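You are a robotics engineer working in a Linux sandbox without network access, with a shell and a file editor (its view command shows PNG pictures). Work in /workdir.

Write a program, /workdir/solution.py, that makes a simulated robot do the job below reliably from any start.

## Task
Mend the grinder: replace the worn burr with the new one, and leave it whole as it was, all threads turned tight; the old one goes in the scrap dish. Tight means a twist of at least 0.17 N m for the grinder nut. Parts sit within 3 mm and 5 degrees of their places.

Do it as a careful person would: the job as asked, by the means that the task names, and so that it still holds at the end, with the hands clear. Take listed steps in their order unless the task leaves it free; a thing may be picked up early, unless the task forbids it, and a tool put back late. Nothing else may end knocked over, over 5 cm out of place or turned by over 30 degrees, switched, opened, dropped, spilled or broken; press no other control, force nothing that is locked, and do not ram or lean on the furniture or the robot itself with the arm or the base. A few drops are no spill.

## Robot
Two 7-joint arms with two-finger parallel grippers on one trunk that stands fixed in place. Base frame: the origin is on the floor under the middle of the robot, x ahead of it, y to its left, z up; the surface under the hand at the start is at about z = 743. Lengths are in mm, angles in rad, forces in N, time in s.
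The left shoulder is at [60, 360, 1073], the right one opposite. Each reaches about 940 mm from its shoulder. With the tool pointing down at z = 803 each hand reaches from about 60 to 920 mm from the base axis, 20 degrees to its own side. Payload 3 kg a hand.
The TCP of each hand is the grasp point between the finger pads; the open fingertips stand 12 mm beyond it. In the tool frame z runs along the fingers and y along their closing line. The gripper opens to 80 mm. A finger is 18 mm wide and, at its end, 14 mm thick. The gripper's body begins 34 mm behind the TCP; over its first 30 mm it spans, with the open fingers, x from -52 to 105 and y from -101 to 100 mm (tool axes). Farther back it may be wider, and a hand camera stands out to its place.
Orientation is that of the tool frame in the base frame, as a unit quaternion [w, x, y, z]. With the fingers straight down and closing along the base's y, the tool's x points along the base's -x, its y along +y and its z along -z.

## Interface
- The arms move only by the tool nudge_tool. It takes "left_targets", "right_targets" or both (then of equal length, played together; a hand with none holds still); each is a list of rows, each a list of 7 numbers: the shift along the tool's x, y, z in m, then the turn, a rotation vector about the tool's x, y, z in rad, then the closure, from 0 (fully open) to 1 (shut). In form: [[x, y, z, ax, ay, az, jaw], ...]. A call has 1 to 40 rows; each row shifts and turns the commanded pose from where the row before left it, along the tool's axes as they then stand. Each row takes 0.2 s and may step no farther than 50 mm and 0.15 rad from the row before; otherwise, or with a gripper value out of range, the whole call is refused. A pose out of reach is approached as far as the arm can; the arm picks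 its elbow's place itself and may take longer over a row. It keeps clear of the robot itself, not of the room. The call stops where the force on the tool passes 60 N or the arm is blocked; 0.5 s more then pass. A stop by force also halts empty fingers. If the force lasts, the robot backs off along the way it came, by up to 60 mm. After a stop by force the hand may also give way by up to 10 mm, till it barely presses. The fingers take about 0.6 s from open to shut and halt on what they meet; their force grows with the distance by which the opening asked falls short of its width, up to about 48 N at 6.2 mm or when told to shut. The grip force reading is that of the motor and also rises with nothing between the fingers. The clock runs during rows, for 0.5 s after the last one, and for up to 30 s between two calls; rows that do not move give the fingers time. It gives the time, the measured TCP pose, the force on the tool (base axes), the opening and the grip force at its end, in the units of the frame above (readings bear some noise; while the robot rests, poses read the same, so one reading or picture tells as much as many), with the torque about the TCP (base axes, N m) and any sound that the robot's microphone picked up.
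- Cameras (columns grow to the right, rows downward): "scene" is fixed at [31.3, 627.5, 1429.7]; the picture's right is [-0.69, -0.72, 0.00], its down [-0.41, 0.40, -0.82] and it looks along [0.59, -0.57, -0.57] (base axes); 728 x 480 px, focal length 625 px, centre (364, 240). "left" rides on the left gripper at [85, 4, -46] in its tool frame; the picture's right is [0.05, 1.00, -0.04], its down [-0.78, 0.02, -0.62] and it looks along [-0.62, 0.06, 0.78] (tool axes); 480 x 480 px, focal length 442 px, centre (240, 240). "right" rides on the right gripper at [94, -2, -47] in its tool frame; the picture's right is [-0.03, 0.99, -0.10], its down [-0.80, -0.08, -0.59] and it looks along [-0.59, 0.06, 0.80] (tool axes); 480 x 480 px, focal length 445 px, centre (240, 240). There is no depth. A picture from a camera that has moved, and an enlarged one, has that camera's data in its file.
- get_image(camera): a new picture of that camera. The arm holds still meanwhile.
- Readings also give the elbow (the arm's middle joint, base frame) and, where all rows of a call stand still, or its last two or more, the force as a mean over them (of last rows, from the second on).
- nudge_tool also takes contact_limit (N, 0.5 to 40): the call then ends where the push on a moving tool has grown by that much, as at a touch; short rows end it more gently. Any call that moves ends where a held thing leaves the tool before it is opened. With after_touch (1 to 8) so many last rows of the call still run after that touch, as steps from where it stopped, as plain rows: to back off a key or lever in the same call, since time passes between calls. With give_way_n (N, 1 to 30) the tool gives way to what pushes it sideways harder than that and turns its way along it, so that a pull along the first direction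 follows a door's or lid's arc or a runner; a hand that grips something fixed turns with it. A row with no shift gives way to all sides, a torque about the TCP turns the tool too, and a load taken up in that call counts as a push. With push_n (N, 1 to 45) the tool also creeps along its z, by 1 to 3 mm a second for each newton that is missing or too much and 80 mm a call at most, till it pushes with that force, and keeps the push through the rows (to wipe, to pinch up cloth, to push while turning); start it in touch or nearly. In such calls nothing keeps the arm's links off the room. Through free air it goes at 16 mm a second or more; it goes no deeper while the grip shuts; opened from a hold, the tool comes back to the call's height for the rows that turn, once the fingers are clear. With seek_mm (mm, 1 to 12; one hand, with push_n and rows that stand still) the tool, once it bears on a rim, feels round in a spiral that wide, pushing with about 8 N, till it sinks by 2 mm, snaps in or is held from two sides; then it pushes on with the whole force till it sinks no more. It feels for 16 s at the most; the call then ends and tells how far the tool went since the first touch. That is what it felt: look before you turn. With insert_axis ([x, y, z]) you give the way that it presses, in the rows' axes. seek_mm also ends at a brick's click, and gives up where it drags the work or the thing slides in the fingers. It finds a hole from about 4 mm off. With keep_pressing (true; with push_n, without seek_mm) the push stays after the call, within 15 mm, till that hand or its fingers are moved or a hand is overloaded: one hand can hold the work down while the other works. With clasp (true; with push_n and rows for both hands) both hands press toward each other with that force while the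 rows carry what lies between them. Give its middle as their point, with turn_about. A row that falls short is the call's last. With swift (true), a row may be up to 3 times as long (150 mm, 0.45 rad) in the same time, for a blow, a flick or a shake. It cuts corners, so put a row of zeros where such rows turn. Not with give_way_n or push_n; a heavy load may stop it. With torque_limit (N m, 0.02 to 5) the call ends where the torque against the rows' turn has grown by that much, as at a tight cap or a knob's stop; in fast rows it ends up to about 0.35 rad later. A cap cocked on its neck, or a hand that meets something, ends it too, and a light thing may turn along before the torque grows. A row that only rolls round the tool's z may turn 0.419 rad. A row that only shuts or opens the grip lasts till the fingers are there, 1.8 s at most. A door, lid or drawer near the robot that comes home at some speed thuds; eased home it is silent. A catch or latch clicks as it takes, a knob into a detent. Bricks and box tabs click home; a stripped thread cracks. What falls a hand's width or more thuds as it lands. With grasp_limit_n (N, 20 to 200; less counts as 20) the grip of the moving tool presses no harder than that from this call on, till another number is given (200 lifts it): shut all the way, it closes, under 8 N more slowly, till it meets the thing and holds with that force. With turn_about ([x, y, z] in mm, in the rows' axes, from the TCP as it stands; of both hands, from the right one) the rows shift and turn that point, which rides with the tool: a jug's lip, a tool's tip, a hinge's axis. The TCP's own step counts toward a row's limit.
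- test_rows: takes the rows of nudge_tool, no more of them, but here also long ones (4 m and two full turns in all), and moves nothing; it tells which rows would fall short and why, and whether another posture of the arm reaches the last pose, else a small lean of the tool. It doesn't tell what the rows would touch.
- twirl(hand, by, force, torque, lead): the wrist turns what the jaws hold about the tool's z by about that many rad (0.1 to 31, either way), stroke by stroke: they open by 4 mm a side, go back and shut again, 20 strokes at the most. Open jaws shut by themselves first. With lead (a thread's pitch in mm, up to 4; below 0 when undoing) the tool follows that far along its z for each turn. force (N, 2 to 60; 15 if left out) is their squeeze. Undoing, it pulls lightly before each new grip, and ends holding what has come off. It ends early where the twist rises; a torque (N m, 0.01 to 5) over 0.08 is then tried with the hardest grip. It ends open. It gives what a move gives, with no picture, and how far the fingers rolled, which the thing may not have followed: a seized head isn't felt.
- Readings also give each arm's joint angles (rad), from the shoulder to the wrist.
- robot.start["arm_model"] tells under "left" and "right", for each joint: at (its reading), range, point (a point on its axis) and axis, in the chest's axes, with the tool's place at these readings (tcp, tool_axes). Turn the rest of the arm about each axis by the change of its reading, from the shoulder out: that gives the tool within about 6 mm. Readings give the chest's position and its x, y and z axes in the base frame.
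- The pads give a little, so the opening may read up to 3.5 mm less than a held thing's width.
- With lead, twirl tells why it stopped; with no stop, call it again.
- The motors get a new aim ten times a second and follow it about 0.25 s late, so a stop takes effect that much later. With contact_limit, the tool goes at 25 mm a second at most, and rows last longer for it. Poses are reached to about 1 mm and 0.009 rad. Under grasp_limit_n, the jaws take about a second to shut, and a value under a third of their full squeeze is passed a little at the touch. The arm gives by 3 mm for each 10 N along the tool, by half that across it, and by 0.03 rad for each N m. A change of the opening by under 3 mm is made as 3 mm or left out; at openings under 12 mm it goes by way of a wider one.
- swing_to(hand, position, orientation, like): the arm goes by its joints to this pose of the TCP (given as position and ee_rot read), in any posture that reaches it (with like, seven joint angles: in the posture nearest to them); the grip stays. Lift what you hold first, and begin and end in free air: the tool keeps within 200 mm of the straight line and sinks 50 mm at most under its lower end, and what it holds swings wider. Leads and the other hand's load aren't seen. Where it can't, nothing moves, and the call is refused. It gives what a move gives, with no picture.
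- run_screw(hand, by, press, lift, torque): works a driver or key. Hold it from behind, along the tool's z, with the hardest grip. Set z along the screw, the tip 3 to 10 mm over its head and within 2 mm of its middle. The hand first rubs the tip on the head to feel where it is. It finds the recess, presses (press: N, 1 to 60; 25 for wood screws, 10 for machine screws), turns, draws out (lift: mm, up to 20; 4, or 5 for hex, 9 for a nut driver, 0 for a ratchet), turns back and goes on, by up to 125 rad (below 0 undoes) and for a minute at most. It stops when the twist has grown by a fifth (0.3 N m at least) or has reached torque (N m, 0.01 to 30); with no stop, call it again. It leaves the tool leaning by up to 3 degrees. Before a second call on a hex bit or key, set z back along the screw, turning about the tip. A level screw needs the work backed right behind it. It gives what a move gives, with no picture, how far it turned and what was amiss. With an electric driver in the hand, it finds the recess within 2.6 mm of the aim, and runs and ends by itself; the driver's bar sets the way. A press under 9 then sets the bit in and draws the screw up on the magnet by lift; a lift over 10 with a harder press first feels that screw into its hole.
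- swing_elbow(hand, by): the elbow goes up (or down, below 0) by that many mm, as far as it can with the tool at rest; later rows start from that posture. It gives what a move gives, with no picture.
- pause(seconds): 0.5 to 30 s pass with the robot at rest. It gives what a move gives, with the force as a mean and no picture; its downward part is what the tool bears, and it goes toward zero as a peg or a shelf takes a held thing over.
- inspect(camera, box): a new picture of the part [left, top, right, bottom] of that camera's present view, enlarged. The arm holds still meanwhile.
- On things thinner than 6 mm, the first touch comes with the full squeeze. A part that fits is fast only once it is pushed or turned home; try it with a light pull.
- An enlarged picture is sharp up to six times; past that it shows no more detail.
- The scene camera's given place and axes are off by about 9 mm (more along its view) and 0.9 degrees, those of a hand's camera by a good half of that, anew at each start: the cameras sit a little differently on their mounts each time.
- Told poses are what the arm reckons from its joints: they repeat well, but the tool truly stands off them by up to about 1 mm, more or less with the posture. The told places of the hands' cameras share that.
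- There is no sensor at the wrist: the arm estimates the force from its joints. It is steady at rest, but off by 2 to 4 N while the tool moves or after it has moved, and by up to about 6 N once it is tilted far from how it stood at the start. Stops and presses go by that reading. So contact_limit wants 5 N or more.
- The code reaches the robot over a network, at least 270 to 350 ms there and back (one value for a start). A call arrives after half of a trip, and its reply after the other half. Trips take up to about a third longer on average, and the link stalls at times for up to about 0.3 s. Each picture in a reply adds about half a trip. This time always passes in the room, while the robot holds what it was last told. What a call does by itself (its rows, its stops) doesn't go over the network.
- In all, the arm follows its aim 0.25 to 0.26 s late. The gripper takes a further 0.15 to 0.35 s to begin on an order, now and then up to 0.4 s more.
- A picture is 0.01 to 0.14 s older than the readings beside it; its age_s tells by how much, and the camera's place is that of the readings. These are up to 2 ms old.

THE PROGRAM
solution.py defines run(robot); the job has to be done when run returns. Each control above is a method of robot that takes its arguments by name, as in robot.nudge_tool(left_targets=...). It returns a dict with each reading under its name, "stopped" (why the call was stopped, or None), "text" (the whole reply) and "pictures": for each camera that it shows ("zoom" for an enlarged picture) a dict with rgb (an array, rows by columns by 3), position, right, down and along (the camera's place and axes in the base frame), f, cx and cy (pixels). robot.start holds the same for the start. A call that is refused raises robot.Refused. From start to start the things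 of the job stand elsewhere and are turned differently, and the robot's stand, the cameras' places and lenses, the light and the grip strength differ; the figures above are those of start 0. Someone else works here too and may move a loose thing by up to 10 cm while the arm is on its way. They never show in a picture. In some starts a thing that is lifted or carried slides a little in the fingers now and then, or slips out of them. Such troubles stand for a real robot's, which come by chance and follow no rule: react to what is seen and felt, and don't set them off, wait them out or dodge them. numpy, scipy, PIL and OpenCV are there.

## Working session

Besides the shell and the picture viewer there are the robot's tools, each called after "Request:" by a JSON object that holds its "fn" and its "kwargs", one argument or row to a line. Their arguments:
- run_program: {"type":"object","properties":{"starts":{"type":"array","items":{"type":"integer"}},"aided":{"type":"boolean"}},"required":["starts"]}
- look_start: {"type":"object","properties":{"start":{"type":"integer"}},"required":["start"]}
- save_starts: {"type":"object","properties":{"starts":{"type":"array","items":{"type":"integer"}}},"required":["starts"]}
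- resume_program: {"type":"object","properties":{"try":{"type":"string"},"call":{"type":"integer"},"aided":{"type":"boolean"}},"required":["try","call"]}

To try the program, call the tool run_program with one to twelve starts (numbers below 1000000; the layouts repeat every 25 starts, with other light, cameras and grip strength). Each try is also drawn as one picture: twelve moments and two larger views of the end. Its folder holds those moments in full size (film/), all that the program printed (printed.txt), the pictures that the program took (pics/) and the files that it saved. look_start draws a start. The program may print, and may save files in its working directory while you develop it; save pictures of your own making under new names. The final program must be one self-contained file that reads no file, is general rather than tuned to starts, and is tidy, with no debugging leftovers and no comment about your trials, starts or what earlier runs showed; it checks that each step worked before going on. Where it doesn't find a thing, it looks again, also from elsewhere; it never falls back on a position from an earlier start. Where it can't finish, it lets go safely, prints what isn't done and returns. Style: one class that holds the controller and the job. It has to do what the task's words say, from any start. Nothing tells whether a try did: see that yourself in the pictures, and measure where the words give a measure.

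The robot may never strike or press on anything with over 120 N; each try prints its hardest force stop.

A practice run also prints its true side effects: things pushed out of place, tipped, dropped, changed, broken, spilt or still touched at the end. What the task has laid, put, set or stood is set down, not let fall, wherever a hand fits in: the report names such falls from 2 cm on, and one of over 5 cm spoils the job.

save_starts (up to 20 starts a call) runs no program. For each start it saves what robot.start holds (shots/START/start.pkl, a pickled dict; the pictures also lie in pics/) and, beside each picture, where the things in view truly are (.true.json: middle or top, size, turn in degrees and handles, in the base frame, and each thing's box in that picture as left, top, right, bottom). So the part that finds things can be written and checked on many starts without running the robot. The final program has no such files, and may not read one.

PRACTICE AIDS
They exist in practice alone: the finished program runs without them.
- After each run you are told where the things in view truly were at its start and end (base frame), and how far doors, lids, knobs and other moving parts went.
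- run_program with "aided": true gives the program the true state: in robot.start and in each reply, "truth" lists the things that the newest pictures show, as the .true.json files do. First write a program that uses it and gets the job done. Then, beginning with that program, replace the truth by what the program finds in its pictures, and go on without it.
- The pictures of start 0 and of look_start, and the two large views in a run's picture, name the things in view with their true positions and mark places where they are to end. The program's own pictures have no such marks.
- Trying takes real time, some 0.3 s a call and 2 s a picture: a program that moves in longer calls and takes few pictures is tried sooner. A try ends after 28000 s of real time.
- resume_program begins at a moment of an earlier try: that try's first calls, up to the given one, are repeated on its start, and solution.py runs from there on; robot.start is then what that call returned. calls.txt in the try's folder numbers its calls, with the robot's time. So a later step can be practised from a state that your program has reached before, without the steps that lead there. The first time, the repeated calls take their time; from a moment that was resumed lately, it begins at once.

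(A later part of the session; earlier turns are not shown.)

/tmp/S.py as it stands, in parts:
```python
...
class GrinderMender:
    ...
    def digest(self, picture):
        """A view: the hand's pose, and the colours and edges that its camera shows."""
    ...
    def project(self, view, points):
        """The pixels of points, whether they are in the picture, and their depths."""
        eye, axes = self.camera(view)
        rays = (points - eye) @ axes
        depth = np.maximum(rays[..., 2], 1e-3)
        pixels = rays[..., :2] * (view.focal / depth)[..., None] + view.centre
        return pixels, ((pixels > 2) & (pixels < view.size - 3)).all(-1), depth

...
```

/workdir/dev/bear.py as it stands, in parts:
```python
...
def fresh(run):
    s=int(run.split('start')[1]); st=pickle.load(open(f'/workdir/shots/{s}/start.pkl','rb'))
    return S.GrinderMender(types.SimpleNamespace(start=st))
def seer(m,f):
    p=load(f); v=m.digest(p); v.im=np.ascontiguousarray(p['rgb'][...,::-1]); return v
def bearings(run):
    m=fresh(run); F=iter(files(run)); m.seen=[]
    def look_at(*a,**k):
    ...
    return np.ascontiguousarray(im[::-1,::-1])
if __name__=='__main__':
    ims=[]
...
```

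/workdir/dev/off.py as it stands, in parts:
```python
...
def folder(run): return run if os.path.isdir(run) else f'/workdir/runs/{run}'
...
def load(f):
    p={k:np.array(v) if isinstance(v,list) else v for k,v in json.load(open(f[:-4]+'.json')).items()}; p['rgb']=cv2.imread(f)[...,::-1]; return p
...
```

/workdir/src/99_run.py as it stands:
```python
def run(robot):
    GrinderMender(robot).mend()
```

View /workdir/pics/bear.png

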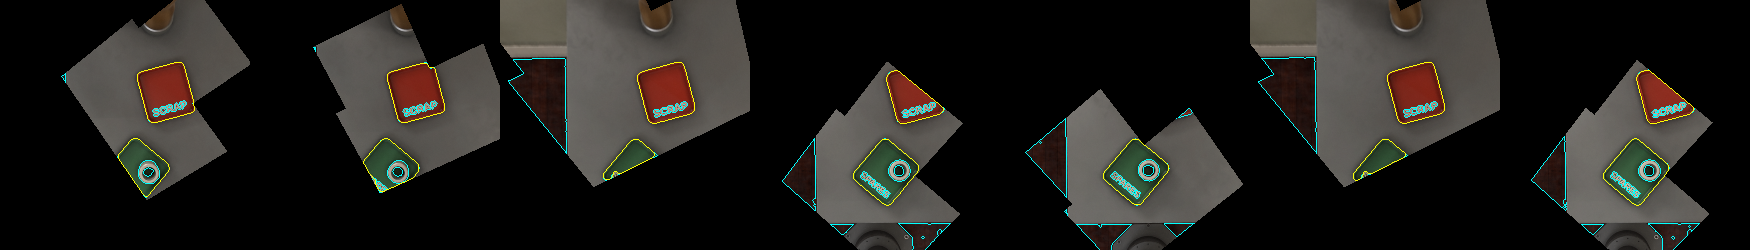

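```bash
cd /workdir
python3 - <<'EOF'
import glob,collections,os
R=collections.defaultdict(list)
for d in sorted(glob.glob('/workdir/runs/*_start*')):
    b=os.path.basename(d); 
    try: R[b.split('_')[0]].append(int(b.split('start')[1]))
    except Exception as e: print(b)
for k in sorted(R):
    if int(k)>=30: print(k,sorted(R[k]))
EOF
df -h /workdir | tail -1; free -g | head -2
```

```text
030 [37, 38, 39, 40, 41, 42, 43, 44, 45, 46, 47, 48]
031 [37, 49, 50, 51, 52, 53, 54, 56]
032 [0, 1, 2, 3, 5, 6, 8, 9, 14, 15, 37, 38]
033 [0, 1, 2, 3, 5, 6, 8, 9, 14, 15, 37, 38]
034 [55, 57, 58, 59, 60, 61, 62, 63, 64, 65, 66, 67]
035 [59, 68, 69, 70, 71, 72, 73, 74, 75, 76, 77, 78]
036 [74, 79, 81, 85, 86, 87, 91, 95, 96, 97, 100, 101]
037 [63, 69, 73, 85]
038 [61, 63, 69, 85]
039 [4, 7, 11, 13, 16, 17, 18, 19, 20, 21, 22, 24]
040 [7, 21]
041 [102, 103, 104, 105, 106, 107, 108, 109, 110, 111, 112, 113]
042 [63, 69, 73, 85]
043 [0, 1, 9, 14, 15, 23, 105, 112]
044 [114, 115, 116, 117, 118, 119, 120, 121, 122, 123, 124, 125]
045 [126, 127, 128, 129, 130, 131, 132, 133, 134, 135, 136, 137]
046 [138, 139, 140, 141, 142, 143, 144, 145, 146, 147, 148, 149]
047 [3, 14, 35, 46]
048 [29, 32, 36, 38, 41, 42, 43, 45, 46, 47, 49, 139]
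049 [3, 14, 35, 46]
050 [150, 151, 152, 153, 154, 155, 156, 157, 158, 159, 160, 161]
051 [162, 163, 164, 165, 166, 167, 168, 169, 170, 171, 172, 173]
052 [173]
053 [173]
054 [160, 163, 165, 173]
055 [174, 175, 176, 177, 178, 179, 180, 181, 182, 183, 184, 185]
056 [182, 183]
057 [183]
058 [107, 132, 136, 139, 157, 161, 164, 182]
059 [14]
060 [2, 5, 11, 23]
061 [186, 187, 188, 189, 190, 191, 192, 193, 194, 195, 196, 197]
062 [198, 199, 200, 201, 202, 203, 204, 205, 206, 207, 208, 209]
063 [210, 211, 212, 213, 214, 215, 216, 217, 218, 219, 220, 221]
064 [3, 69, 72, 76, 79, 97, 161, 164, 210, 215, 220, 221]
065 [3, 59, 79, 97, 164, 182, 210, 215]
066 [59, 69, 72, 79, 97, 182, 215, 220]
067 [222, 223, 224, 225, 226, 227, 228, 229, 230, 231, 232, 233]
/dev/vda        252G   16G   66G  20% /
               total        used        free      shared  buff/cache   available
Mem:               3           0           3           0           0           3
```

Request:
{"fn": "save_starts", "kwargs": {
  "starts": [210,211,212,213,214,215,216,217,218,219,220,221,222,223,224,225,226,227,229,230]
}}

```text
shots/210: start.pkl, pics/000_scene.true.json, pics/000_right.true.json, pics/000_left.true.json
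shots/211: start.pkl, pics/000_scene.true.json, pics/000_right.true.json, pics/000_left.true.json
shots/212: start.pkl, pics/000_scene.true.json, pics/000_right.true.json, pics/000_left.true.json
shots/213: start.pkl, pics/000_scene.true.json, pics/000_right.true.json, pics/000_left.true.json
shots/214: start.pkl, pics/000_scene.true.json, pics/000_right.true.json, pics/000_left.true.json
shots/215: start.pkl, pics/000_scene.true.json, pics/000_right.true.json, pics/000_left.true.json
shots/216: start.pkl, pics/000_scene.true.json, pics/000_right.true.json, pics/000_left.true.json
shots/217: start.pkl, pics/000_scene.true.json, pics/000_right.true.json, pics/000_left.true.json
shots/218: start.pkl, pics/000_scene.true.json, pics/000_right.true.json, pics/000_left.true.json
shots/219: start.pkl, pics/000_scene.true.json, pics/000_right.true.json, pics/000_left.true.json
shots/220: start.pkl, pics/000_scene.true.json, pics/000_right.true.json, pics/000_left.true.json
shots/221: start.pkl, pics/000_scene.true.json, pics/000_right.true.json, pics/000_left.true.json
shots/222: start.pkl, pics/000_scene.true.json, pics/000_right.true.json, pics/000_left.true.json
shots/223: start.pkl, pics/000_scene.true.json, pics/000_right.true.json, pics/000_left.true.json
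shots/224: start.pkl, pics/000_scene.true.json, pics/000_right.true.json, pics/000_left.true.json
shots/225: start.pkl, pics/000_scene.true.json, pics/000_right.true.json, pics/000_left.true.json
shots/226: start.pkl, pics/000_scene.true.json, pics/000_right.true.json, pics/000_left.true.json
shots/227: start.pkl, pics/000_scene.true.json, pics/000_right.true.json, pics/000_left.true.json
shots/229: start.pkl, pics/000_scene.true.json, pics/000_right.true.json, pics/000_left.true.json
shots/230: start.pkl, pics/000_scene.true.json, pics/000_right.true.json, pics/000_left.true.json
```

```bash
cd /workdir && python3 - <<'EOF'
import sys; sys.path.insert(0,'/workdir/dev')
from bear import *
for s in list(range(0,35,3))+list(range(210,232)):
    m=fresh(f'x_start{s}'); p=m.robot.start['pictures']['right']; v=m.digest(p)
    T=lambda x,y,z: m.project(v,v.at+np.array([[x,-y,z],[x,y,z]])@v.axes.T)[0].round().ravel()
    print(s,m.mount[0].round(),round(p['f']),T(20,27,18),T(9,40,12))
EOF
```

```text
0 [ 95.  -3. -46.] 445 [106. 354. 354. 331.] [ 51. 415. 412. 378.]
3 [ 88.   1. -42.] 436 [ 78. 333. 344. 350.] [ 12. 388. 399. 412.]
6 [ 96.  -3. -46.] 451 [117. 412. 378. 400.] [ 56. 475. 441. 457.]
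9 [ 93.   1. -47.] 410 [105. 369. 344. 371.] [ 47. 424. 398. 426.]
12 [ 87.  -1. -47.] 481 [ 98. 296. 378. 317.] [ 31. 352. 437. 383.]
15 [ 91.  -2. -45.] 415 [136. 385. 387. 371.] [ 80. 445. 450. 425.]
18 [ 89.  -4. -48.] 497 [112. 309. 398. 317.] [ 45. 370. 459. 381.]
21 [ 90.  -1. -46.] 474 [111. 324. 386. 342.] [ 45. 380. 445. 407.]
24 [ 91.  -7. -45.] 472 [115. 347. 389. 366.] [ 46. 404. 446. 431.]
27 [ 93.   0. -47.] 414 [150. 360. 388. 345.] [100. 416. 450. 396.]
30 [ 87.  -6. -48.] 422 [162. 298. 407. 275.] [113. 356. 468. 324.]
33 [ 88.   5. -44.] 423 [ 83. 341. 340. 353.] [ 22. 395. 397. 413.]
210 [ 92.  -5. -42.] 400 [111. 341. 348. 346.] [ 52. 393. 397. 398.]
211 [ 90.   3. -43.] 444 [ 86. 330. 350. 339.] [ 23. 386. 407. 399.]
212 [ 90.  -4. -47.] 397 [124. 355. 358. 374.] [ 63. 405. 409. 432.]
213 [ 90.  -4. -47.] 431 [150. 340. 401. 364.] [ 89. 390. 457. 427.]
214 [ 88.  -3. -48.] 421 [116. 374. 363. 353.] [ 58. 438. 424. 404.]
215 [ 88.   1. -47.] 446 [110. 316. 368. 308.] [ 53. 374. 428. 363.]
216 [ 92.  -3. -43.] 456 [ 89. 384. 365. 401.] [ 17. 444. 424. 467.]
217 [ 96.  -2. -46.] 396 [149. 384. 380. 389.] [ 95. 435. 436. 444.]
218 [ 92.   2. -47.] 414 [107. 348. 344. 332.] [ 54. 404. 400. 381.]
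219 [ 89.  -0. -43.] 396 [109. 300. 345. 320.] [ 51. 347. 393. 375.]
220 [ 97.  -1. -48.] 475 [138. 377. 400. 355.] [ 84. 439. 466. 408.]
221 [ 94.  -4. -44.] 426 [151. 337. 396. 336.] [ 97. 389. 453. 390.]
222 [ 90.  -5. -46.] 396 [151. 308. 378. 287.] [105. 363. 433. 332.]
223 [ 89.  -1. -48.] 489 [112. 315. 393. 308.] [ 51. 377. 458. 368.]
224 [ 87.  -3. -46.] 421 [114. 291. 360. 309.] [ 54. 341. 410. 366.]
225 [ 94.  -4. -45.] 439 [139. 364. 393. 372.] [ 80. 418. 452. 432.]
226 [ 89.  -1. -43.] 419 [121. 317. 372. 330.] [ 62. 368. 427. 388.]
227 [ 92.  -4. -42.] 428 [ 99. 332. 352. 352.] [ 33. 384. 402. 411.]
228 [ 91.   5. -44.] 412 [ 63. 344. 310. 351.] [  1. 398. 362. 406.]
229 [ 88.   4. -48.] 494 [ 63. 377. 356. 376.] [ -7. 445. 425. 442.]
230 [ 87.   1. -44.] 404 [145. 332. 388. 311.] [ 96. 389. 451. 361.]
231 [ 95.  -1. -47.] 485 [144. 343. 412. 321.] [ 91. 405. 480. 374.]
```

```bash
cd /workdir && python3 - <<'EOF'
import re
s=open('dev/bear.py').read()
s=s.replace("""    s=int(run.split('start')[1]); st=pickle.load(open(f'/workdir/shots/{s}/start.pkl','rb'))
""","""    s=int(run.split('start')[1])
    if os.path.exists(f'/workdir/shots/{s}/start.pkl'): st=pickle.load(open(f'/workdir/shots/{s}/start.pkl','rb'))
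    else:
        st=pickle.load(open(f'/workdir/shots/0/start.pkl','rb')); p=load(folder(run)+'/pics/000_right.png')
        st['pictures']['right']=p; st['right_position']=list(p['position']-np.array([-91,-1,45.5]))
""")
open('dev/bear.py','w').write(s)
EOF
mkdir -p data/bear && cat > dev/bear_all.py <<'EOF'
import os; os.environ['OMP_NUM_THREADS']=os.environ['OPENBLAS_NUM_THREADS']='1'
import sys; sys.path.insert(0,'/workdir/dev')
from bear import *
from multiprocessing import Pool
cv2.setNumThreads(1)
RUNS=[os.path.basename(d) for n in '067 063 062 061 055 051 050 046 045 044 041'.split() for d in sorted(glob.glob(f'/workdir/runs/{n}_start*'))]
def job(r):
    f=f'/workdir/data/bear/{r}.pkl'
    if os.path.exists(f): return
    try:
        m=bearings(r)
        pickle.dump(dict(eye_at=m.eye_at,eye_axes=m.eye_axes,scale=m.scale,table=m.table,base=m.things['foot'].base,n=len(m.seen),middle=m.last_middle),open(f,'wb'))
    except Exception as e: print(r,repr(e),flush=True)
if __name__=='__main__':
    with Pool(2) as p: p.map(job,RUNS,1)
EOF
nohup python3 dev/bear_all.py > /tmp/bear_all.log 2>&1 &
cd /workdir; cat runs/067_start232/printed.txt; echo; cat runs/067_start233/printed.txt; echo; cat src/60_handling.py
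```

```text
Trying again: the nut slipped out of the fingers.
Trying again: the barrel slipped out of the fingers.
Trying again: the barrel slipped out of the fingers.
Trying again: the barrel slipped out of the fingers.
Trying again: the barrel slipped out of the fingers.
The grinder is mended.

Trying again: the nut slipped out of the fingers.
Trying again: the right arm was stopped: stopped in row 28 (right hand): the force on the tool changed by as much as was asked; the commanded pose now lies on the row's line, as far along as the tool got.
The grinder is mended.

    # ---------------------------------------------------------------- handling parts

    def carried(self, hand_pose):
        """Where the held part would be with the hand at a pose."""
        axes = tool_axes(*hand_pose[3:])
        return self.righted(self.part(self.held.kind, hand_pose[:3] + axes @ self.held.base, axes @ self.held.axis))

    def check_hold(self):
        if 'left the tool' in (self.state['stopped'] or '') or self.state['right_opening'] < 0.6 * self.held.width:
            name, self.held = self.held.name, None
            self.lost[name] = self.measured('right')[0]
            self.dropped.add(name)
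            raise LookupError(f'the {name} slipped out of the fingers')

    def width(self, kind):
        return 2 * SHAPES[kind].radius * self.scale

    def gape(self, kind):
        """The opening at which the fingers pass on both sides of a part."""
        return min(self.width(kind) + 12, FULL_OPENING)

    @staticmethod
    def rest_cost(kind, axis):
        """How bad it is to let a part go with that axis: upright is best, and on its side is half way there."""
        lean = np.arccos(axis[2].clip(-1, 1)) / DEG
        rests = {0: 0, 90: 9, 180: 0 if kind == 'burr' else 18}
        nearest = min(rests, key=lambda rest: abs(rest - lean))
        return rests[nearest] + (abs(lean - nearest) / 13) ** 2

    @staticmethod
    def squared(part, axes):
        """A part's axis, in the tool's axes, once the fingers have shut on its sides or else on its end faces."""
        axis = part.axis @ axes
        return unit(axis * ((0, 1, 0) if abs(axis[1]) > 0.7 else (1, 0, 1)))

    def span(self, part, hand_pose):
        """How wide a part is between the fingers."""
        by_faces = self.squared(part, tool_axes(*hand_pose[3:]))[1]
        return part.shape.height * self.scale if by_faces else self.width(part.kind)

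    def holds(self, part, makeshift):
        """Where a part can be held: a cost, the height over its underside, and how far short of its axis.
        Taking a burr on the shaft short keeps the camera off the shaft. Makeshift holds only do for moving a part."""
        level = GRASP[part.kind]
        holds = [(0, level, 3.5 * (part.kind == 'burr' and self.on_shaft(part)))]
        if part.kind == 'barrel':
            holds += [(2.5, BARREL_COLLAR, 0)] + [(12, BARREL_SKIRT, 0)] * (makeshift and not self.on_end(part))
        if part.kind == 'nut' and makeshift:
            holds += [(8, level, 6), (8, level, -6)]
        return holds

    def pinches(self, part, level, dip):
        """Poses that have a part between the fingers, each with a cost. End faces are taken above their hole."""
        point = part.base + part.axis * self.scale * (level if part.axis[2] > -0.5 else part.shape.height - level)
        headings = self.headings(point, dip)
        if self.on_end(part):
            return [(0, pose(point, heading, dip)) for heading in headings]
        face = self.middle(part) + UP * max(part.shape.bore, 7)
        along = np.arctan2(part.axis[1], part.axis[0])
        options = [(abs(skew) / 4, pose(face if turn % 180 else point, along + (turn + skew) * DEG, dip))
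                   for turn in range(-180, 720, 90) for skew in (-20, 0, 20)]
        return [option for option in options if headings[0] < option[1][3] < headings[-1]]

    def grasps(self, name, dips, makeshift):
        """The poses round a part for which the hand and the arm have room, each with a cost.
        The fingers also have to shut without catching the rim of a dish."""
        part, rims = self.things[name], self.heights(0, self.things)
        near, far = (self.heights(margin, [name]) for margin in (4, 14))
        firm, utmost = LEEWAY[part.kind if self.on_end(part) else 'lying']
        for (extra, level, short), dip in product(self.holds(part, makeshift), dips):
            for cost, pinch in self.pinches(part, level, dip):
                grasp = shifted(pinch, -short * compass(pinch[3]))
                way_in = [hand_points(backed(grasp, back), self.gape(part.kind)) for back in (0, 7, 15, 40, 75)]
                shut = hand_points(grasp, 0.75 * self.span(part, grasp))
                lift = 2.5 - min(2.5, self.clearance(np.concatenate(way_in), near), self.clearance(shut, rims))
                hand = way_in[0] + UP * lift
                grasp[2] += lift
                low_enough = lift <= (utmost if makeshift else firm)
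                if low_enough and self.distance_to(part, hand).min() > 1.5 and self.arm_room(grasp, far) > 0:
                    crowded = self.clearance(hand[2 * len(FINGER):], far) < 3
                    yield cost + extra + self.strain(grasp) + 0.25 * lift + 15 * (lift > firm) + crowded, grasp

    def best(self, options):
        """The cheapest poses among pairs of a cost and a pose. When a step drags on, others get their turn."""
        ranked = sorted(options, key=lambda option: option[0] + self.whim * self.dice.random())
        return [option[1] for option in ranked[:20]]

    def pick(self, name, dips, cost=lambda grasp: 4 * grasp[4], makeshift=False):
        """Take hold of a part in the best way that fits. Tells whether there was one."""
        self.opening['right'] = self.gape(self.things[name].kind)
        for grasp in self.best((own + cost(grasp), grasp) for own, grasp in self.grasps(name, dips, makeshift)):
            if self.travel(backed(grasp), then=[grasp]):
                self.close_on(name, grasp)
                self.hold(name)
                return True
        return False

    def drift(self, name):
        """Look at a part that the hand is on its way to. Gives how far it is from where it was thought to be."""
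        part = self.things[name]
        before = self.middle(part)
        if self.on_shaft(part):
            self.check_stack()
        elif not self.spot(self.look(), [part], 16):
            raise LookupError(f'the {name} is not where it was')
        if np.linalg.norm(self.middle(part) - before) > 6:
            raise LookupError(f'the {name} has shifted')
        return self.middle(part) - before

    def close_on(self, name, grasp):
        """From just before a grasp: go in with an eye on the part, and shut the fingers."""
        part = self.things[name]
        grasp = shifted(grasp, self.drift(name))
        self.go(backed(grasp, 22 + part.shape.radius), speed=60)
        if not self.on_shaft(part):
            grasp = shifted(grasp, self.drift(name))
        if self.creep(grasp) > 2 and self.creep(grasp) > 3:
            raise LookupError(f'the hand met something on its way to the {name}')
        span, opening = self.span(part, grasp), self.grip(0)
        if not 0.7 * span < opening < span + 7:
            raise LookupError(f'the fingers missed the {name}')
        if opening > span + 0.8 + self.whim / 2 and self.upright(part) and self.floor_under(part.base) > self.table:
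            raise LookupError(f'the fingers caught the dish with the {name}')

    def hold(self, name):
        """From now on the part rides with the hand, centred between the fingers."""
        part, (at, axes) = self.things.pop(name), self.measured('right')
        middle, axis = (self.middle(part) - at) @ axes * (1, 0, 1), self.squared(part, axes)
        self.held = SimpleNamespace(name=name, kind=part.kind, width=self.state['right_opening'], axis=axis,
                                    base=middle - axis * part.shape.height * self.scale / 2)

    def let_go(self, part):
        """Open the fingers, note where the part should have come to rest, and draw back."""
        name, self.held = self.held.name, None
        self.things[name] = part
        self.dropped.discard(name)
        if name == 'barrel' and self.upright(part):
            self.ease_off_barrel()
        self.grip(self.gape(part.kind))
        self.go(backed(self.here()), speed=70)

    def ease_off_barrel(self):
        """A pad can wedge in the barrel's waist. A short stroke downward, with the fingers barely open, frees it."""
        self.grip(self.state['right_opening'] + 7)
        start = self.here()
        room = self.clearance(hand_points(start, self.opening['right']), self.heights(2, ['barrel']))
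        self.go(shifted(start, -UP * np.clip(room, 0, 6)), start, speed=30)

    def over_shaft(self, height, heading, dip):
        """The pose that has the middle of the held part's underside on the shaft's axis, at a height."""
        return pose(self.things['foot'].base + UP * height - tool_axes(heading, dip) @ self.held.base, heading, dip)

    def shaft_top(self):
        return SHAPES['foot'].height * self.scale

    def lift_off(self):
        """Draw the held part straight up, till it is well clear of the shaft."""
        start = self.here()
        rise = self.table + self.shaft_top() + HEADROOM[self.held.kind] - self.skin(self.carried(start))[:, 2].min()
        self.go(shifted(start, UP * max(rise, 0)), speed=60)

    def free_spots(self):
        """Places on the bare table where a part is in nobody's way, each with a cost."""
        foot = self.things['foot'].base
        edge, room = inset(self.top), inset(self.heights(2) <= self.ground + 4)
        offsets = MAP - foot[:2]
        lane = self.side_heading()
        behind, beside = offsets @ -compass(lane)[:2], np.abs(offsets @ compass(lane + 90 * DEG)[:2])
        tall = self.held.kind == 'barrel'
        in_lane = (behind > 0) & (behind < (400 if tall else 230)) & (beside < (170 if tall else 150))
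        reach = self.from_shoulder('right', MAP)[1]
        cost = (np.linalg.norm(MAP - self.here()[:2], axis=2) / 150 + np.maximum(0, 140 - edge) / 30
                + np.maximum(0, 115 - room) / 30 + np.maximum(0, np.abs(reach - 560) - 120) / 25 + 8 * in_lane
                + 4 * (behind < 40) + 4 * (np.linalg.norm(offsets, axis=2) < 180))
        cost[(edge < 55) | (room < 55)] = np.inf
        cost, places = cost[::15, ::15].ravel(), MAP[::15, ::15].reshape(-1, 2)
        return [(cost[i], np.array([*places[i], self.table])) for i in np.argsort(cost)[:10] if np.isfinite(cost[i])]

    def lies_awry(self, part):
        """Whether a part lies with its top pointing where the wrist cannot turn to stand it up."""
        blind = compass(self.from_shoulder('right', part.base)[0] + 40 * DEG)
        return abs(part.axis[2]) < 0.75 and part.axis @ blind > 0.2

    def releases(self, spots):
        """Poses from which the held part can be set down on one of the spots, each with a cost."""
        near, far = self.heights(4), self.heights(14)
        start, dips = self.here(), {}
        for dip in [start[4], *ALL_DIPS]:
            part, points = self.carried(pose(UP, 0, dip)), hand_points(pose(UP, 0, dip), FULL_OPENING)
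            if self.skin(part)[:, 2].min() < points[:, 2].min() + 8:
                dips[dip] = self.rest_cost(part.kind, part.axis)
        for dip in sorted(dips, key=dips.get)[:8]:
            for spot_cost, spot in spots:
                for heading in self.headings(spot, dip, 20):
                    release = pose(spot, heading, dip)
                    part = self.carried(release)
                    release[:3] += self.resting(part.kind, spot, part.axis).base - part.base
                    points = hand_points(release, self.gape(part.kind))
                    way_out = np.r_[points, points + backed(release)[:3] - release[:3]]
                    drop = max(0, 2 - self.clearance(way_out, near))
                    release[2] += drop
                    if drop < 10 and self.arm_room(release, far) > 0:
                        crowded = self.clearance(way_out + UP * drop, far) < 1
                        yield (spot_cost + dips[dip] + self.strain(release) + 0.4 * drop + 2 * crowded
                               + 5 * self.lies_awry(part) + abs(heading - start[3]) / 4), release

    def set_down(self, spots):
        """Carry the held part to the best of the spots and lower it till it rests there."""
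        for release in self.best(self.releases(spots)):
            if self.travel(shifted(release, UP * HEADROOM[self.held.kind]), then=[release, backed(release)]):
                if self.creep(shifted(release, -UP * 2), limit=7) > 6:
                    self.creep(shifted(release, -UP * 2), limit=7)
                part = self.carried(self.here())
                axis = UP if self.upright(part, 35 if part.kind == 'burr' else 12) else part.axis
                return self.let_go(self.resting(part.kind, self.middle(part), axis))
        raise LookupError(f'there is no room to set the {self.held.name} down')

    def hover(self, heading):
        """Bring the held part over the shaft, upright. Gives the dip at which the hand can go down from there."""
        kind, dip = self.held.kind, self.here()[4]
        low_dip = min(dip, SHAFT_DIPS[kind][-1])
        seat = self.over_shaft(SEAT[kind] * self.scale, heading, low_dip)
        if not self.travel(self.over_shaft(self.shaft_top() + HEADROOM[kind], heading, dip), then=[seat]):
            raise LookupError('the shaft is out of reach')
        if abs(self.state['right_opening'] - self.held.width) > 3:
            raise LookupError(f'the {self.held.name} slid in the fingers')
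        if dip > 80 * DEG:
            self.check_stack()
        return low_dip

    def refusal(self, trouble):
        """The held part does not go into its place. If that happens twice, it is taken to be upside down."""
        self.refusals += 1
        if self.refusals % 2 == 0 and self.held.kind != 'burr':
            self.held.base = self.held.base + self.held.axis * SHAPES[self.held.kind].height * self.scale
            self.held.axis = -self.held.axis
        return LookupError(f'the {self.held.name} {trouble}')

    def slide_on(self):
        """Lower the held part down the shaft into its place, feeling round where it catches."""
        kind, foot = self.held.kind, self.things['foot']
        heading = self.from_shoulder('right', foot.base)[0] + np.pi if kind == 'head' else self.side_heading()
        dip, seat = self.hover(heading), SEAT[kind] * self.scale
        threaded = self.over_shaft(self.shaft_top() - 25, heading, self.here()[4])
        if not self.feel_down(threaded, 1.8 if kind == 'head' else 5):
            raise self.refusal('does not go onto the shaft')
        if kind != 'head':
            self.creep(self.over_shaft(seat + 40, heading, dip), limit=12)
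        part = self.carried(self.here())
        sag = part.base[2] - self.skin(part)[:, 2].min()
        home = self.over_shaft(seat + sag - 2.5, heading, dip)
        if not self.feel_down(home, 1.8, 16 if kind == 'burr' else 6):
            raise self.refusal('sticks on the shaft')
        self.let_go(self.part(kind, foot.base + UP * seat))

    def feel_down(self, goal, spread, slack=6):
        """Lower the hand; where its load catches, lift it a little and try beside. Tells whether it got down."""
        if self.creep(goal, limit=8) < slack:
            return True
        ways = goal[3] + np.array([0, 180, 90, 270]) * DEG
        for offset in [0 * UP, *spread * compass(ways), *1.5 * spread * compass(ways + 45 * DEG), 0 * UP]:
            above, aim = shifted(self.here(), UP * 3), shifted(goal, offset)
            self.go(above, np.r_[aim[:2], above[2], aim[3:]], speed=25)
            if self.creep(aim, limit=8) < slack:
                return True
        return False

    def side_heading(self):
        """The heading in which the right hand best gets at the bottom of the shaft."""
        foot = self.things['foot'].base
        heights = self.heights(8, [name for name, part in self.things.items() if self.on_shaft(part)])

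        def cost(heading):
            low = pose(foot + UP * 36, heading, SHAFT_DIPS['burr'][0])
            points = np.concatenate([hand_points(backed(low, back), FULL_OPENING) for back in (0, 40, BACK_OFF)])
            return self.strain(low) + max(0, 4 - self.clearance(points, heights), 4 - self.arm_room(low, heights))

        return min(self.headings(foot, SHAFT_DIPS['burr'][0], 5), key=cost)
```

View /workdir/runs/067_start232/film.png

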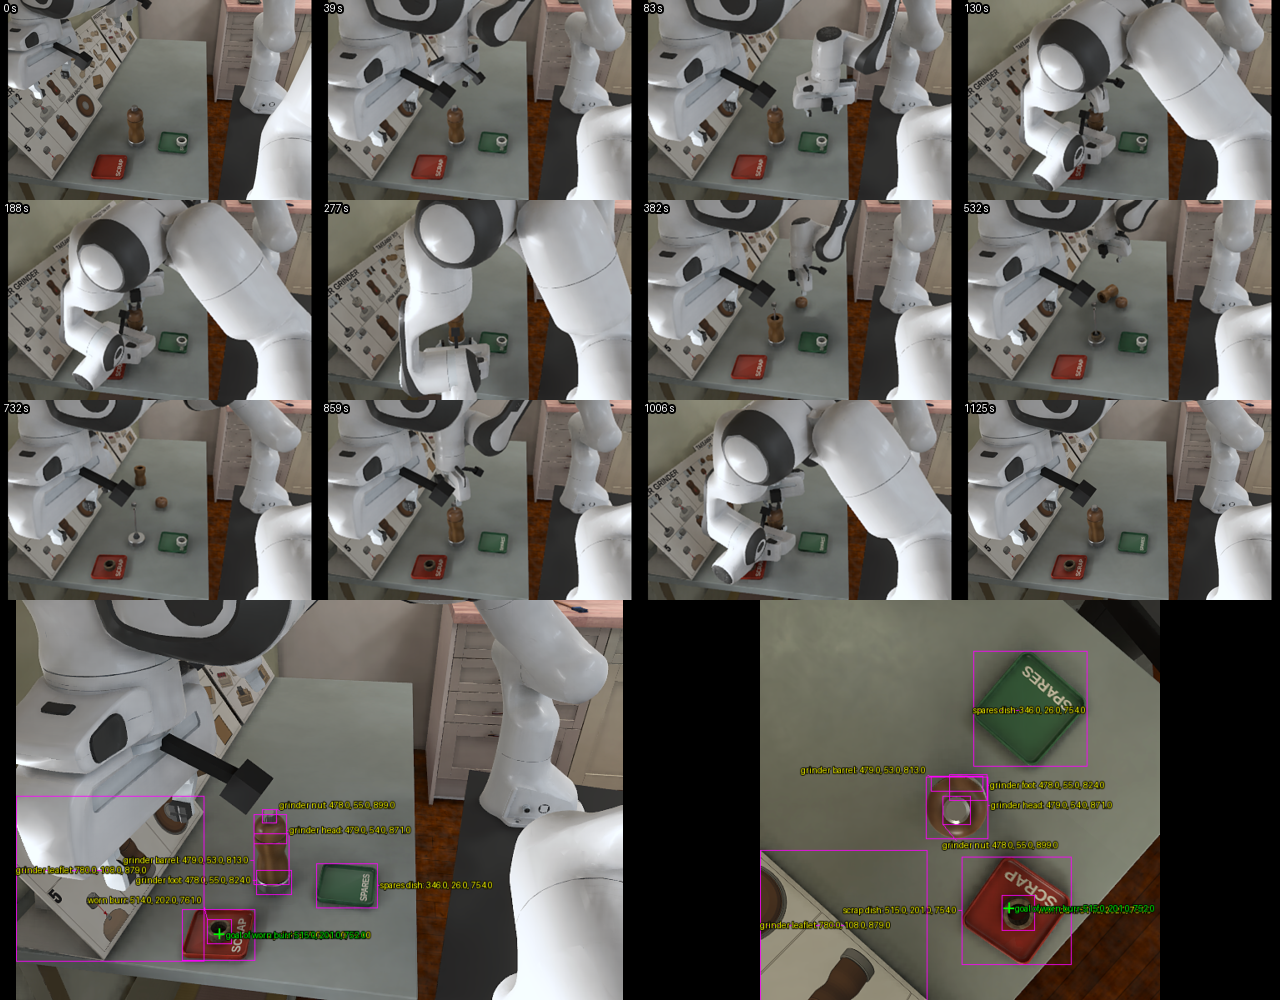

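```bash
cd /workdir && for n in 041 044 045 046 050 051 055 061 062 063 067; do for d in runs/${n}_start*; do c=$(grep -c "barrel slipped" $d/printed.txt); t=$(grep -c "slipped" $d/printed.txt); [ $t -gt 0 ] && echo -n "$(basename $d | sed 's/.*start//'):$c/$t "; done; done; echo; ls data/bear | wc -l
```

```text
105:1/2 106:1/1 108:0/2 111:0/1 112:1/1 116:0/2 119:0/2 122:0/1 128:0/1 137:0/2 139:0/5 147:1/1 148:1/1 156:0/1 160:1/1 161:1/1 163:0/2 173:0/1 183:0/2 189:0/1 198:0/2 203:1/1 214:0/1 216:0/1 221:0/1 232:4/5 233:0/1 
0
```

```bash
cd /workdir && cat /tmp/bear_all.log; cat dev/seq.py; python3 dev/seq.py 067_start232 390 680
```

```text
from off import *
# seq.py RUN t0 t1: the hand pictures of a time span -> pics/pp.png
r=sys.argv[1]; P=pictures(r); T={int(l.split()[0]):float(l.split()[1]) for l in open(folder(r)+'/calls.txt') if l[0].isdigit()}
ims=[]
for k,f in P.items():
    if float(sys.argv[2])<T[k]<float(sys.argv[3]):
        im=cv2.resize(cv2.imread(f),(220,220),interpolation=cv2.INTER_AREA); cv2.putText(im,f'#{k} {T[k]:.0f}s',(5,16),0,.5,(0,255,255),1); ims.append(im)
ims=ims[:30]
while len(ims)%6: ims.append(ims[0]*0)
cv2.imwrite('/workdir/pics/pp.png',np.vstack([np.hstack(ims[i:i+6]) for i in range(0,len(ims),6)]))
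```

View /workdir/pics/pp.png

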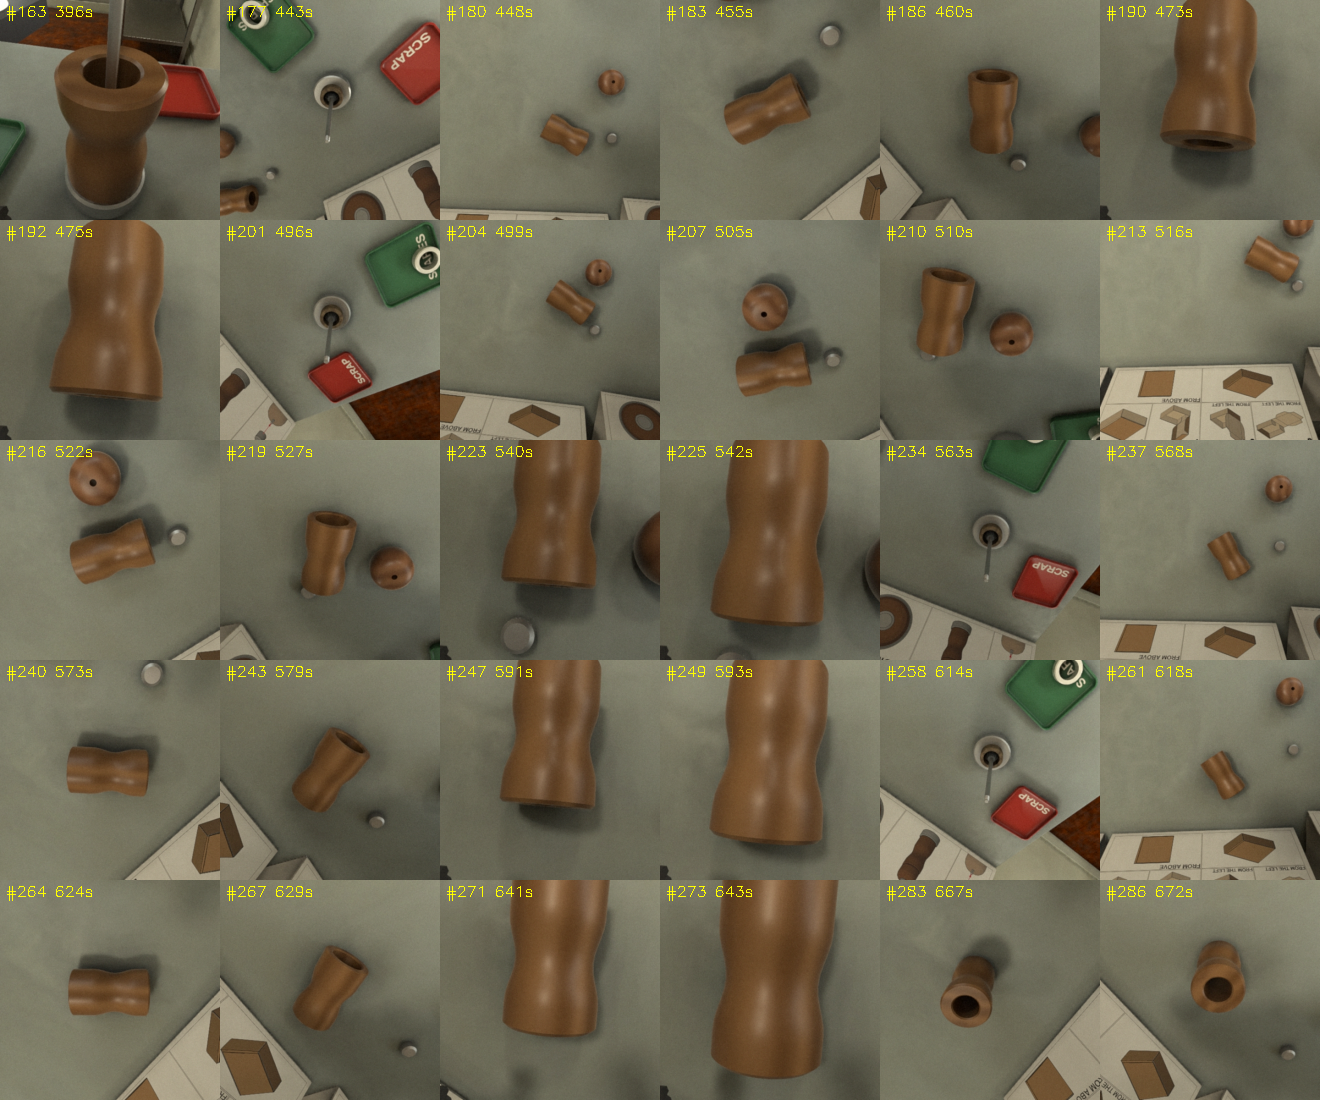

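```bash
cd /workdir && for r in 163,177 192,201 225,234 249,258 273,283; do sed -n ${r}p runs/067_start232/calls.txt | awk '{printf "%s:%s:%s ", $1,$2,substr($4,1,5); for(i=5;i<=NF;i++) printf "%s ",$i}'; echo; done; cat src/20_motion.py; ls data/bear | wc -l
```

```text
163:395.7:get_i 164:397.3:nudge 165:400.9:nudge 166:402.9:nudge 167:406.9:nudge 168:409.9:test_ 169:411.1:nudge 170:420.0:nudge 171:428.8:nudge 172:431.4:nudge 173:432.8:nudge 174:438.7:nudge 175:439.1:test_ 176:442.9:nudge 177:443.3:get_i 
192:475.3:get_i 193:479.1:nudge 194:481.0:nudge 195:484.3:test_ 196:485.9:nudge 197:487.5:nudge 198:492.1:nudge 199:492.6:test_ 200:495.2:nudge 201:495.6:get_i 
225:541.7:get_i 226:545.6:nudge 227:547.5:nudge 228:550.6:test_ 229:553.7:nudge 230:555.5:nudge 231:558.9:nudge 232:559.3:test_ 233:562.4:nudge 234:562.8:get_i 
249:593.0:get_i 250:596.8:nudge 251:598.8:nudge 252:601.7:test_ 253:604.8:nudge 254:606.3:nudge 255:609.7:nudge 256:610.1:test_ 257:613.4:nudge 258:613.7:get_i 
273:642.9:get_i 274:646.7:nudge 275:648.6:nudge 276:651.5:test_ 277:654.6:nudge 278:658.6:nudge 279:660.0:nudge 280:662.1:nudge 281:662.6:test_ 282:666.2:nudge 283:666.6:get_i 
    # ---------------------------------------------------------------- moving the hands

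    def measured(self, hand):
        w, x, y, z = self.state[hand + '_ee_rot']
        return np.array(self.state[hand + '_position'], float), Rotation.from_quat([x, y, z, w]).as_matrix()

    def from_shoulder(self, hand, point):
        """The compass direction and level distance of a point from a hand's shoulder."""
        offset = np.asarray(point)[..., :2] - self.robot.start['arm_model'][hand]['point'][0][:2]
        return np.arctan2(offset[..., 1], offset[..., 0]), np.linalg.norm(offset, axis=-1)

    def here(self, hand='right'):
        """The pose that a hand was last sent to; the heading counts how far the wrist is wound."""
        at, axes = self.aim[hand]
        joints = self.state[hand + '_joint angles']
        wound = self.from_shoulder(hand, at)[0] + SIDE[hand] * (np.pi - joints[6] - 0.8 * joints[4])
        heading = np.arctan2(axes[0, 1], -axes[1, 1])
        heading += 2 * np.pi * np.round((wound - heading) / (2 * np.pi))
        return pose(at, heading, np.arctan2(-axes[2, 2], axes[2, 0]))

    def jaw(self, hand):
        return float(1 - self.opening[hand] / FULL_OPENING)

    def rows(self, hand, path, step, turn):
        """Rows that lead a hand through the poses of a path, rounded as the robot takes them."""
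        (at, axes), last, rows = self.aim[hand], self.here(hand), []
        for goal in path:
            change = goal - last
            count = int(np.ceil(max(np.linalg.norm(change[:3]) / step, np.hypot(*change[3:]) / turn, 1)))
            for between in np.linspace(last, goal, count + 1)[1:]:
                shift = np.round(axes.T @ (between[:3] - at), 1)
                spin = Rotation.from_matrix(axes.T @ tool_axes(*between[3:])).as_rotvec()
                spin = np.round(spin / max(1, np.linalg.norm(spin) / (1.1 * turn)), 4)
                rows.append([*(shift / 1000).tolist(), *spin.tolist(), self.jaw(hand)])
                at, axes = at + axes @ shift, axes @ rotation(spin)
            last = goal
        return rows

    def nudge(self, hand, rows, **options):
        """Play rows and keep track of where they aim. Tells whether the hand was stopped."""
        self.state = self.robot.nudge_tool(**{hand + '_targets': rows}, **options)
        self.opening[hand] = FULL_OPENING * (1 - rows[-1][6])
        at, axes = self.aim[hand]
        for row in rows:
            at, axes = at + 1000 * axes @ row[:3], axes @ rotation(row[3:6])
        stopped = self.state['stopped']
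        short = not stopped and 'out of reach' in self.state['text']
        self.aim[hand] = (at, axes)
        if stopped or short:
            self.aim = {each: self.measured(each) for each in self.aim}
        if self.held and hand == 'right':
            self.check_hold()
        if short and np.linalg.norm(self.aim[hand][0] - at) + 100 * np.abs(self.aim[hand][1] - axes).max() > 4:
            raise LookupError(f'the {hand} arm fell short')
        if 'leant on' in self.state['text']:
            raise LookupError('an arm brushed against something')
        return bool(stopped)

    def go(self, *path, hand='right', speed=200, **options):
        """Move through free air."""
        rows = self.rows(hand, path, speed * ROW_TIME, 0.13)
        for first in range(0, len(rows), 40):
            if self.nudge(hand, rows[first:first + 40], **options):
                raise LookupError(f"the {hand} arm was stopped: {self.state['stopped']}")
        (at, axes), (true_at, true_axes) = self.aim[hand], self.measured(hand)
        share = 0.4 if np.linalg.norm(true_at - at) < 1.5 else 1
        self.aim[hand] = (at + share * (true_at - at),
                          axes @ rotation(share * Rotation.from_matrix(axes.T @ true_axes).as_rotvec()))

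    def creep(self, *path, hand='right', limit=9, speed=19):
        """Move slowly till something is felt. Gives the distance that is left."""
        rows = self.rows(hand, path, speed * ROW_TIME, 0.05)
        for first in range(0, len(rows), 40):
            if self.nudge(hand, rows[first:first + 40], contact_limit=limit):
                break
        return np.linalg.norm(self.measured(hand)[0] - path[-1][:3])

    def grip(self, opening, hand='right', **options):
        self.opening[hand] = min(opening, FULL_OPENING)
        self.nudge(hand, [[0.] * 6 + [self.jaw(hand)]], **options)
        return self.state[hand + '_opening']

    def in_reach(self, path, hand='right'):
        try:
            reply = self.robot.test_rows(**{hand + '_targets': self.rows(hand, path, 1000, 0.45)})
        except self.robot.Refused:
            return False
        return 'fall short' not in reply['text']

2
```

```bash
cd /workdir; sleep 570; ls data/bear | wc -l; cat /tmp/bear_all.log
```

```text
61
```

```bash
cd /workdir && for i in $(seq 57); do pgrep -f bear_all >/dev/null || break; sleep 10; done; ls data/bear | wc -l; cat /tmp/bear_all.log
```

```text
Still running in the background as job /tmp/bash_jobs.1000/58a297bba19a (pid 15704).
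```

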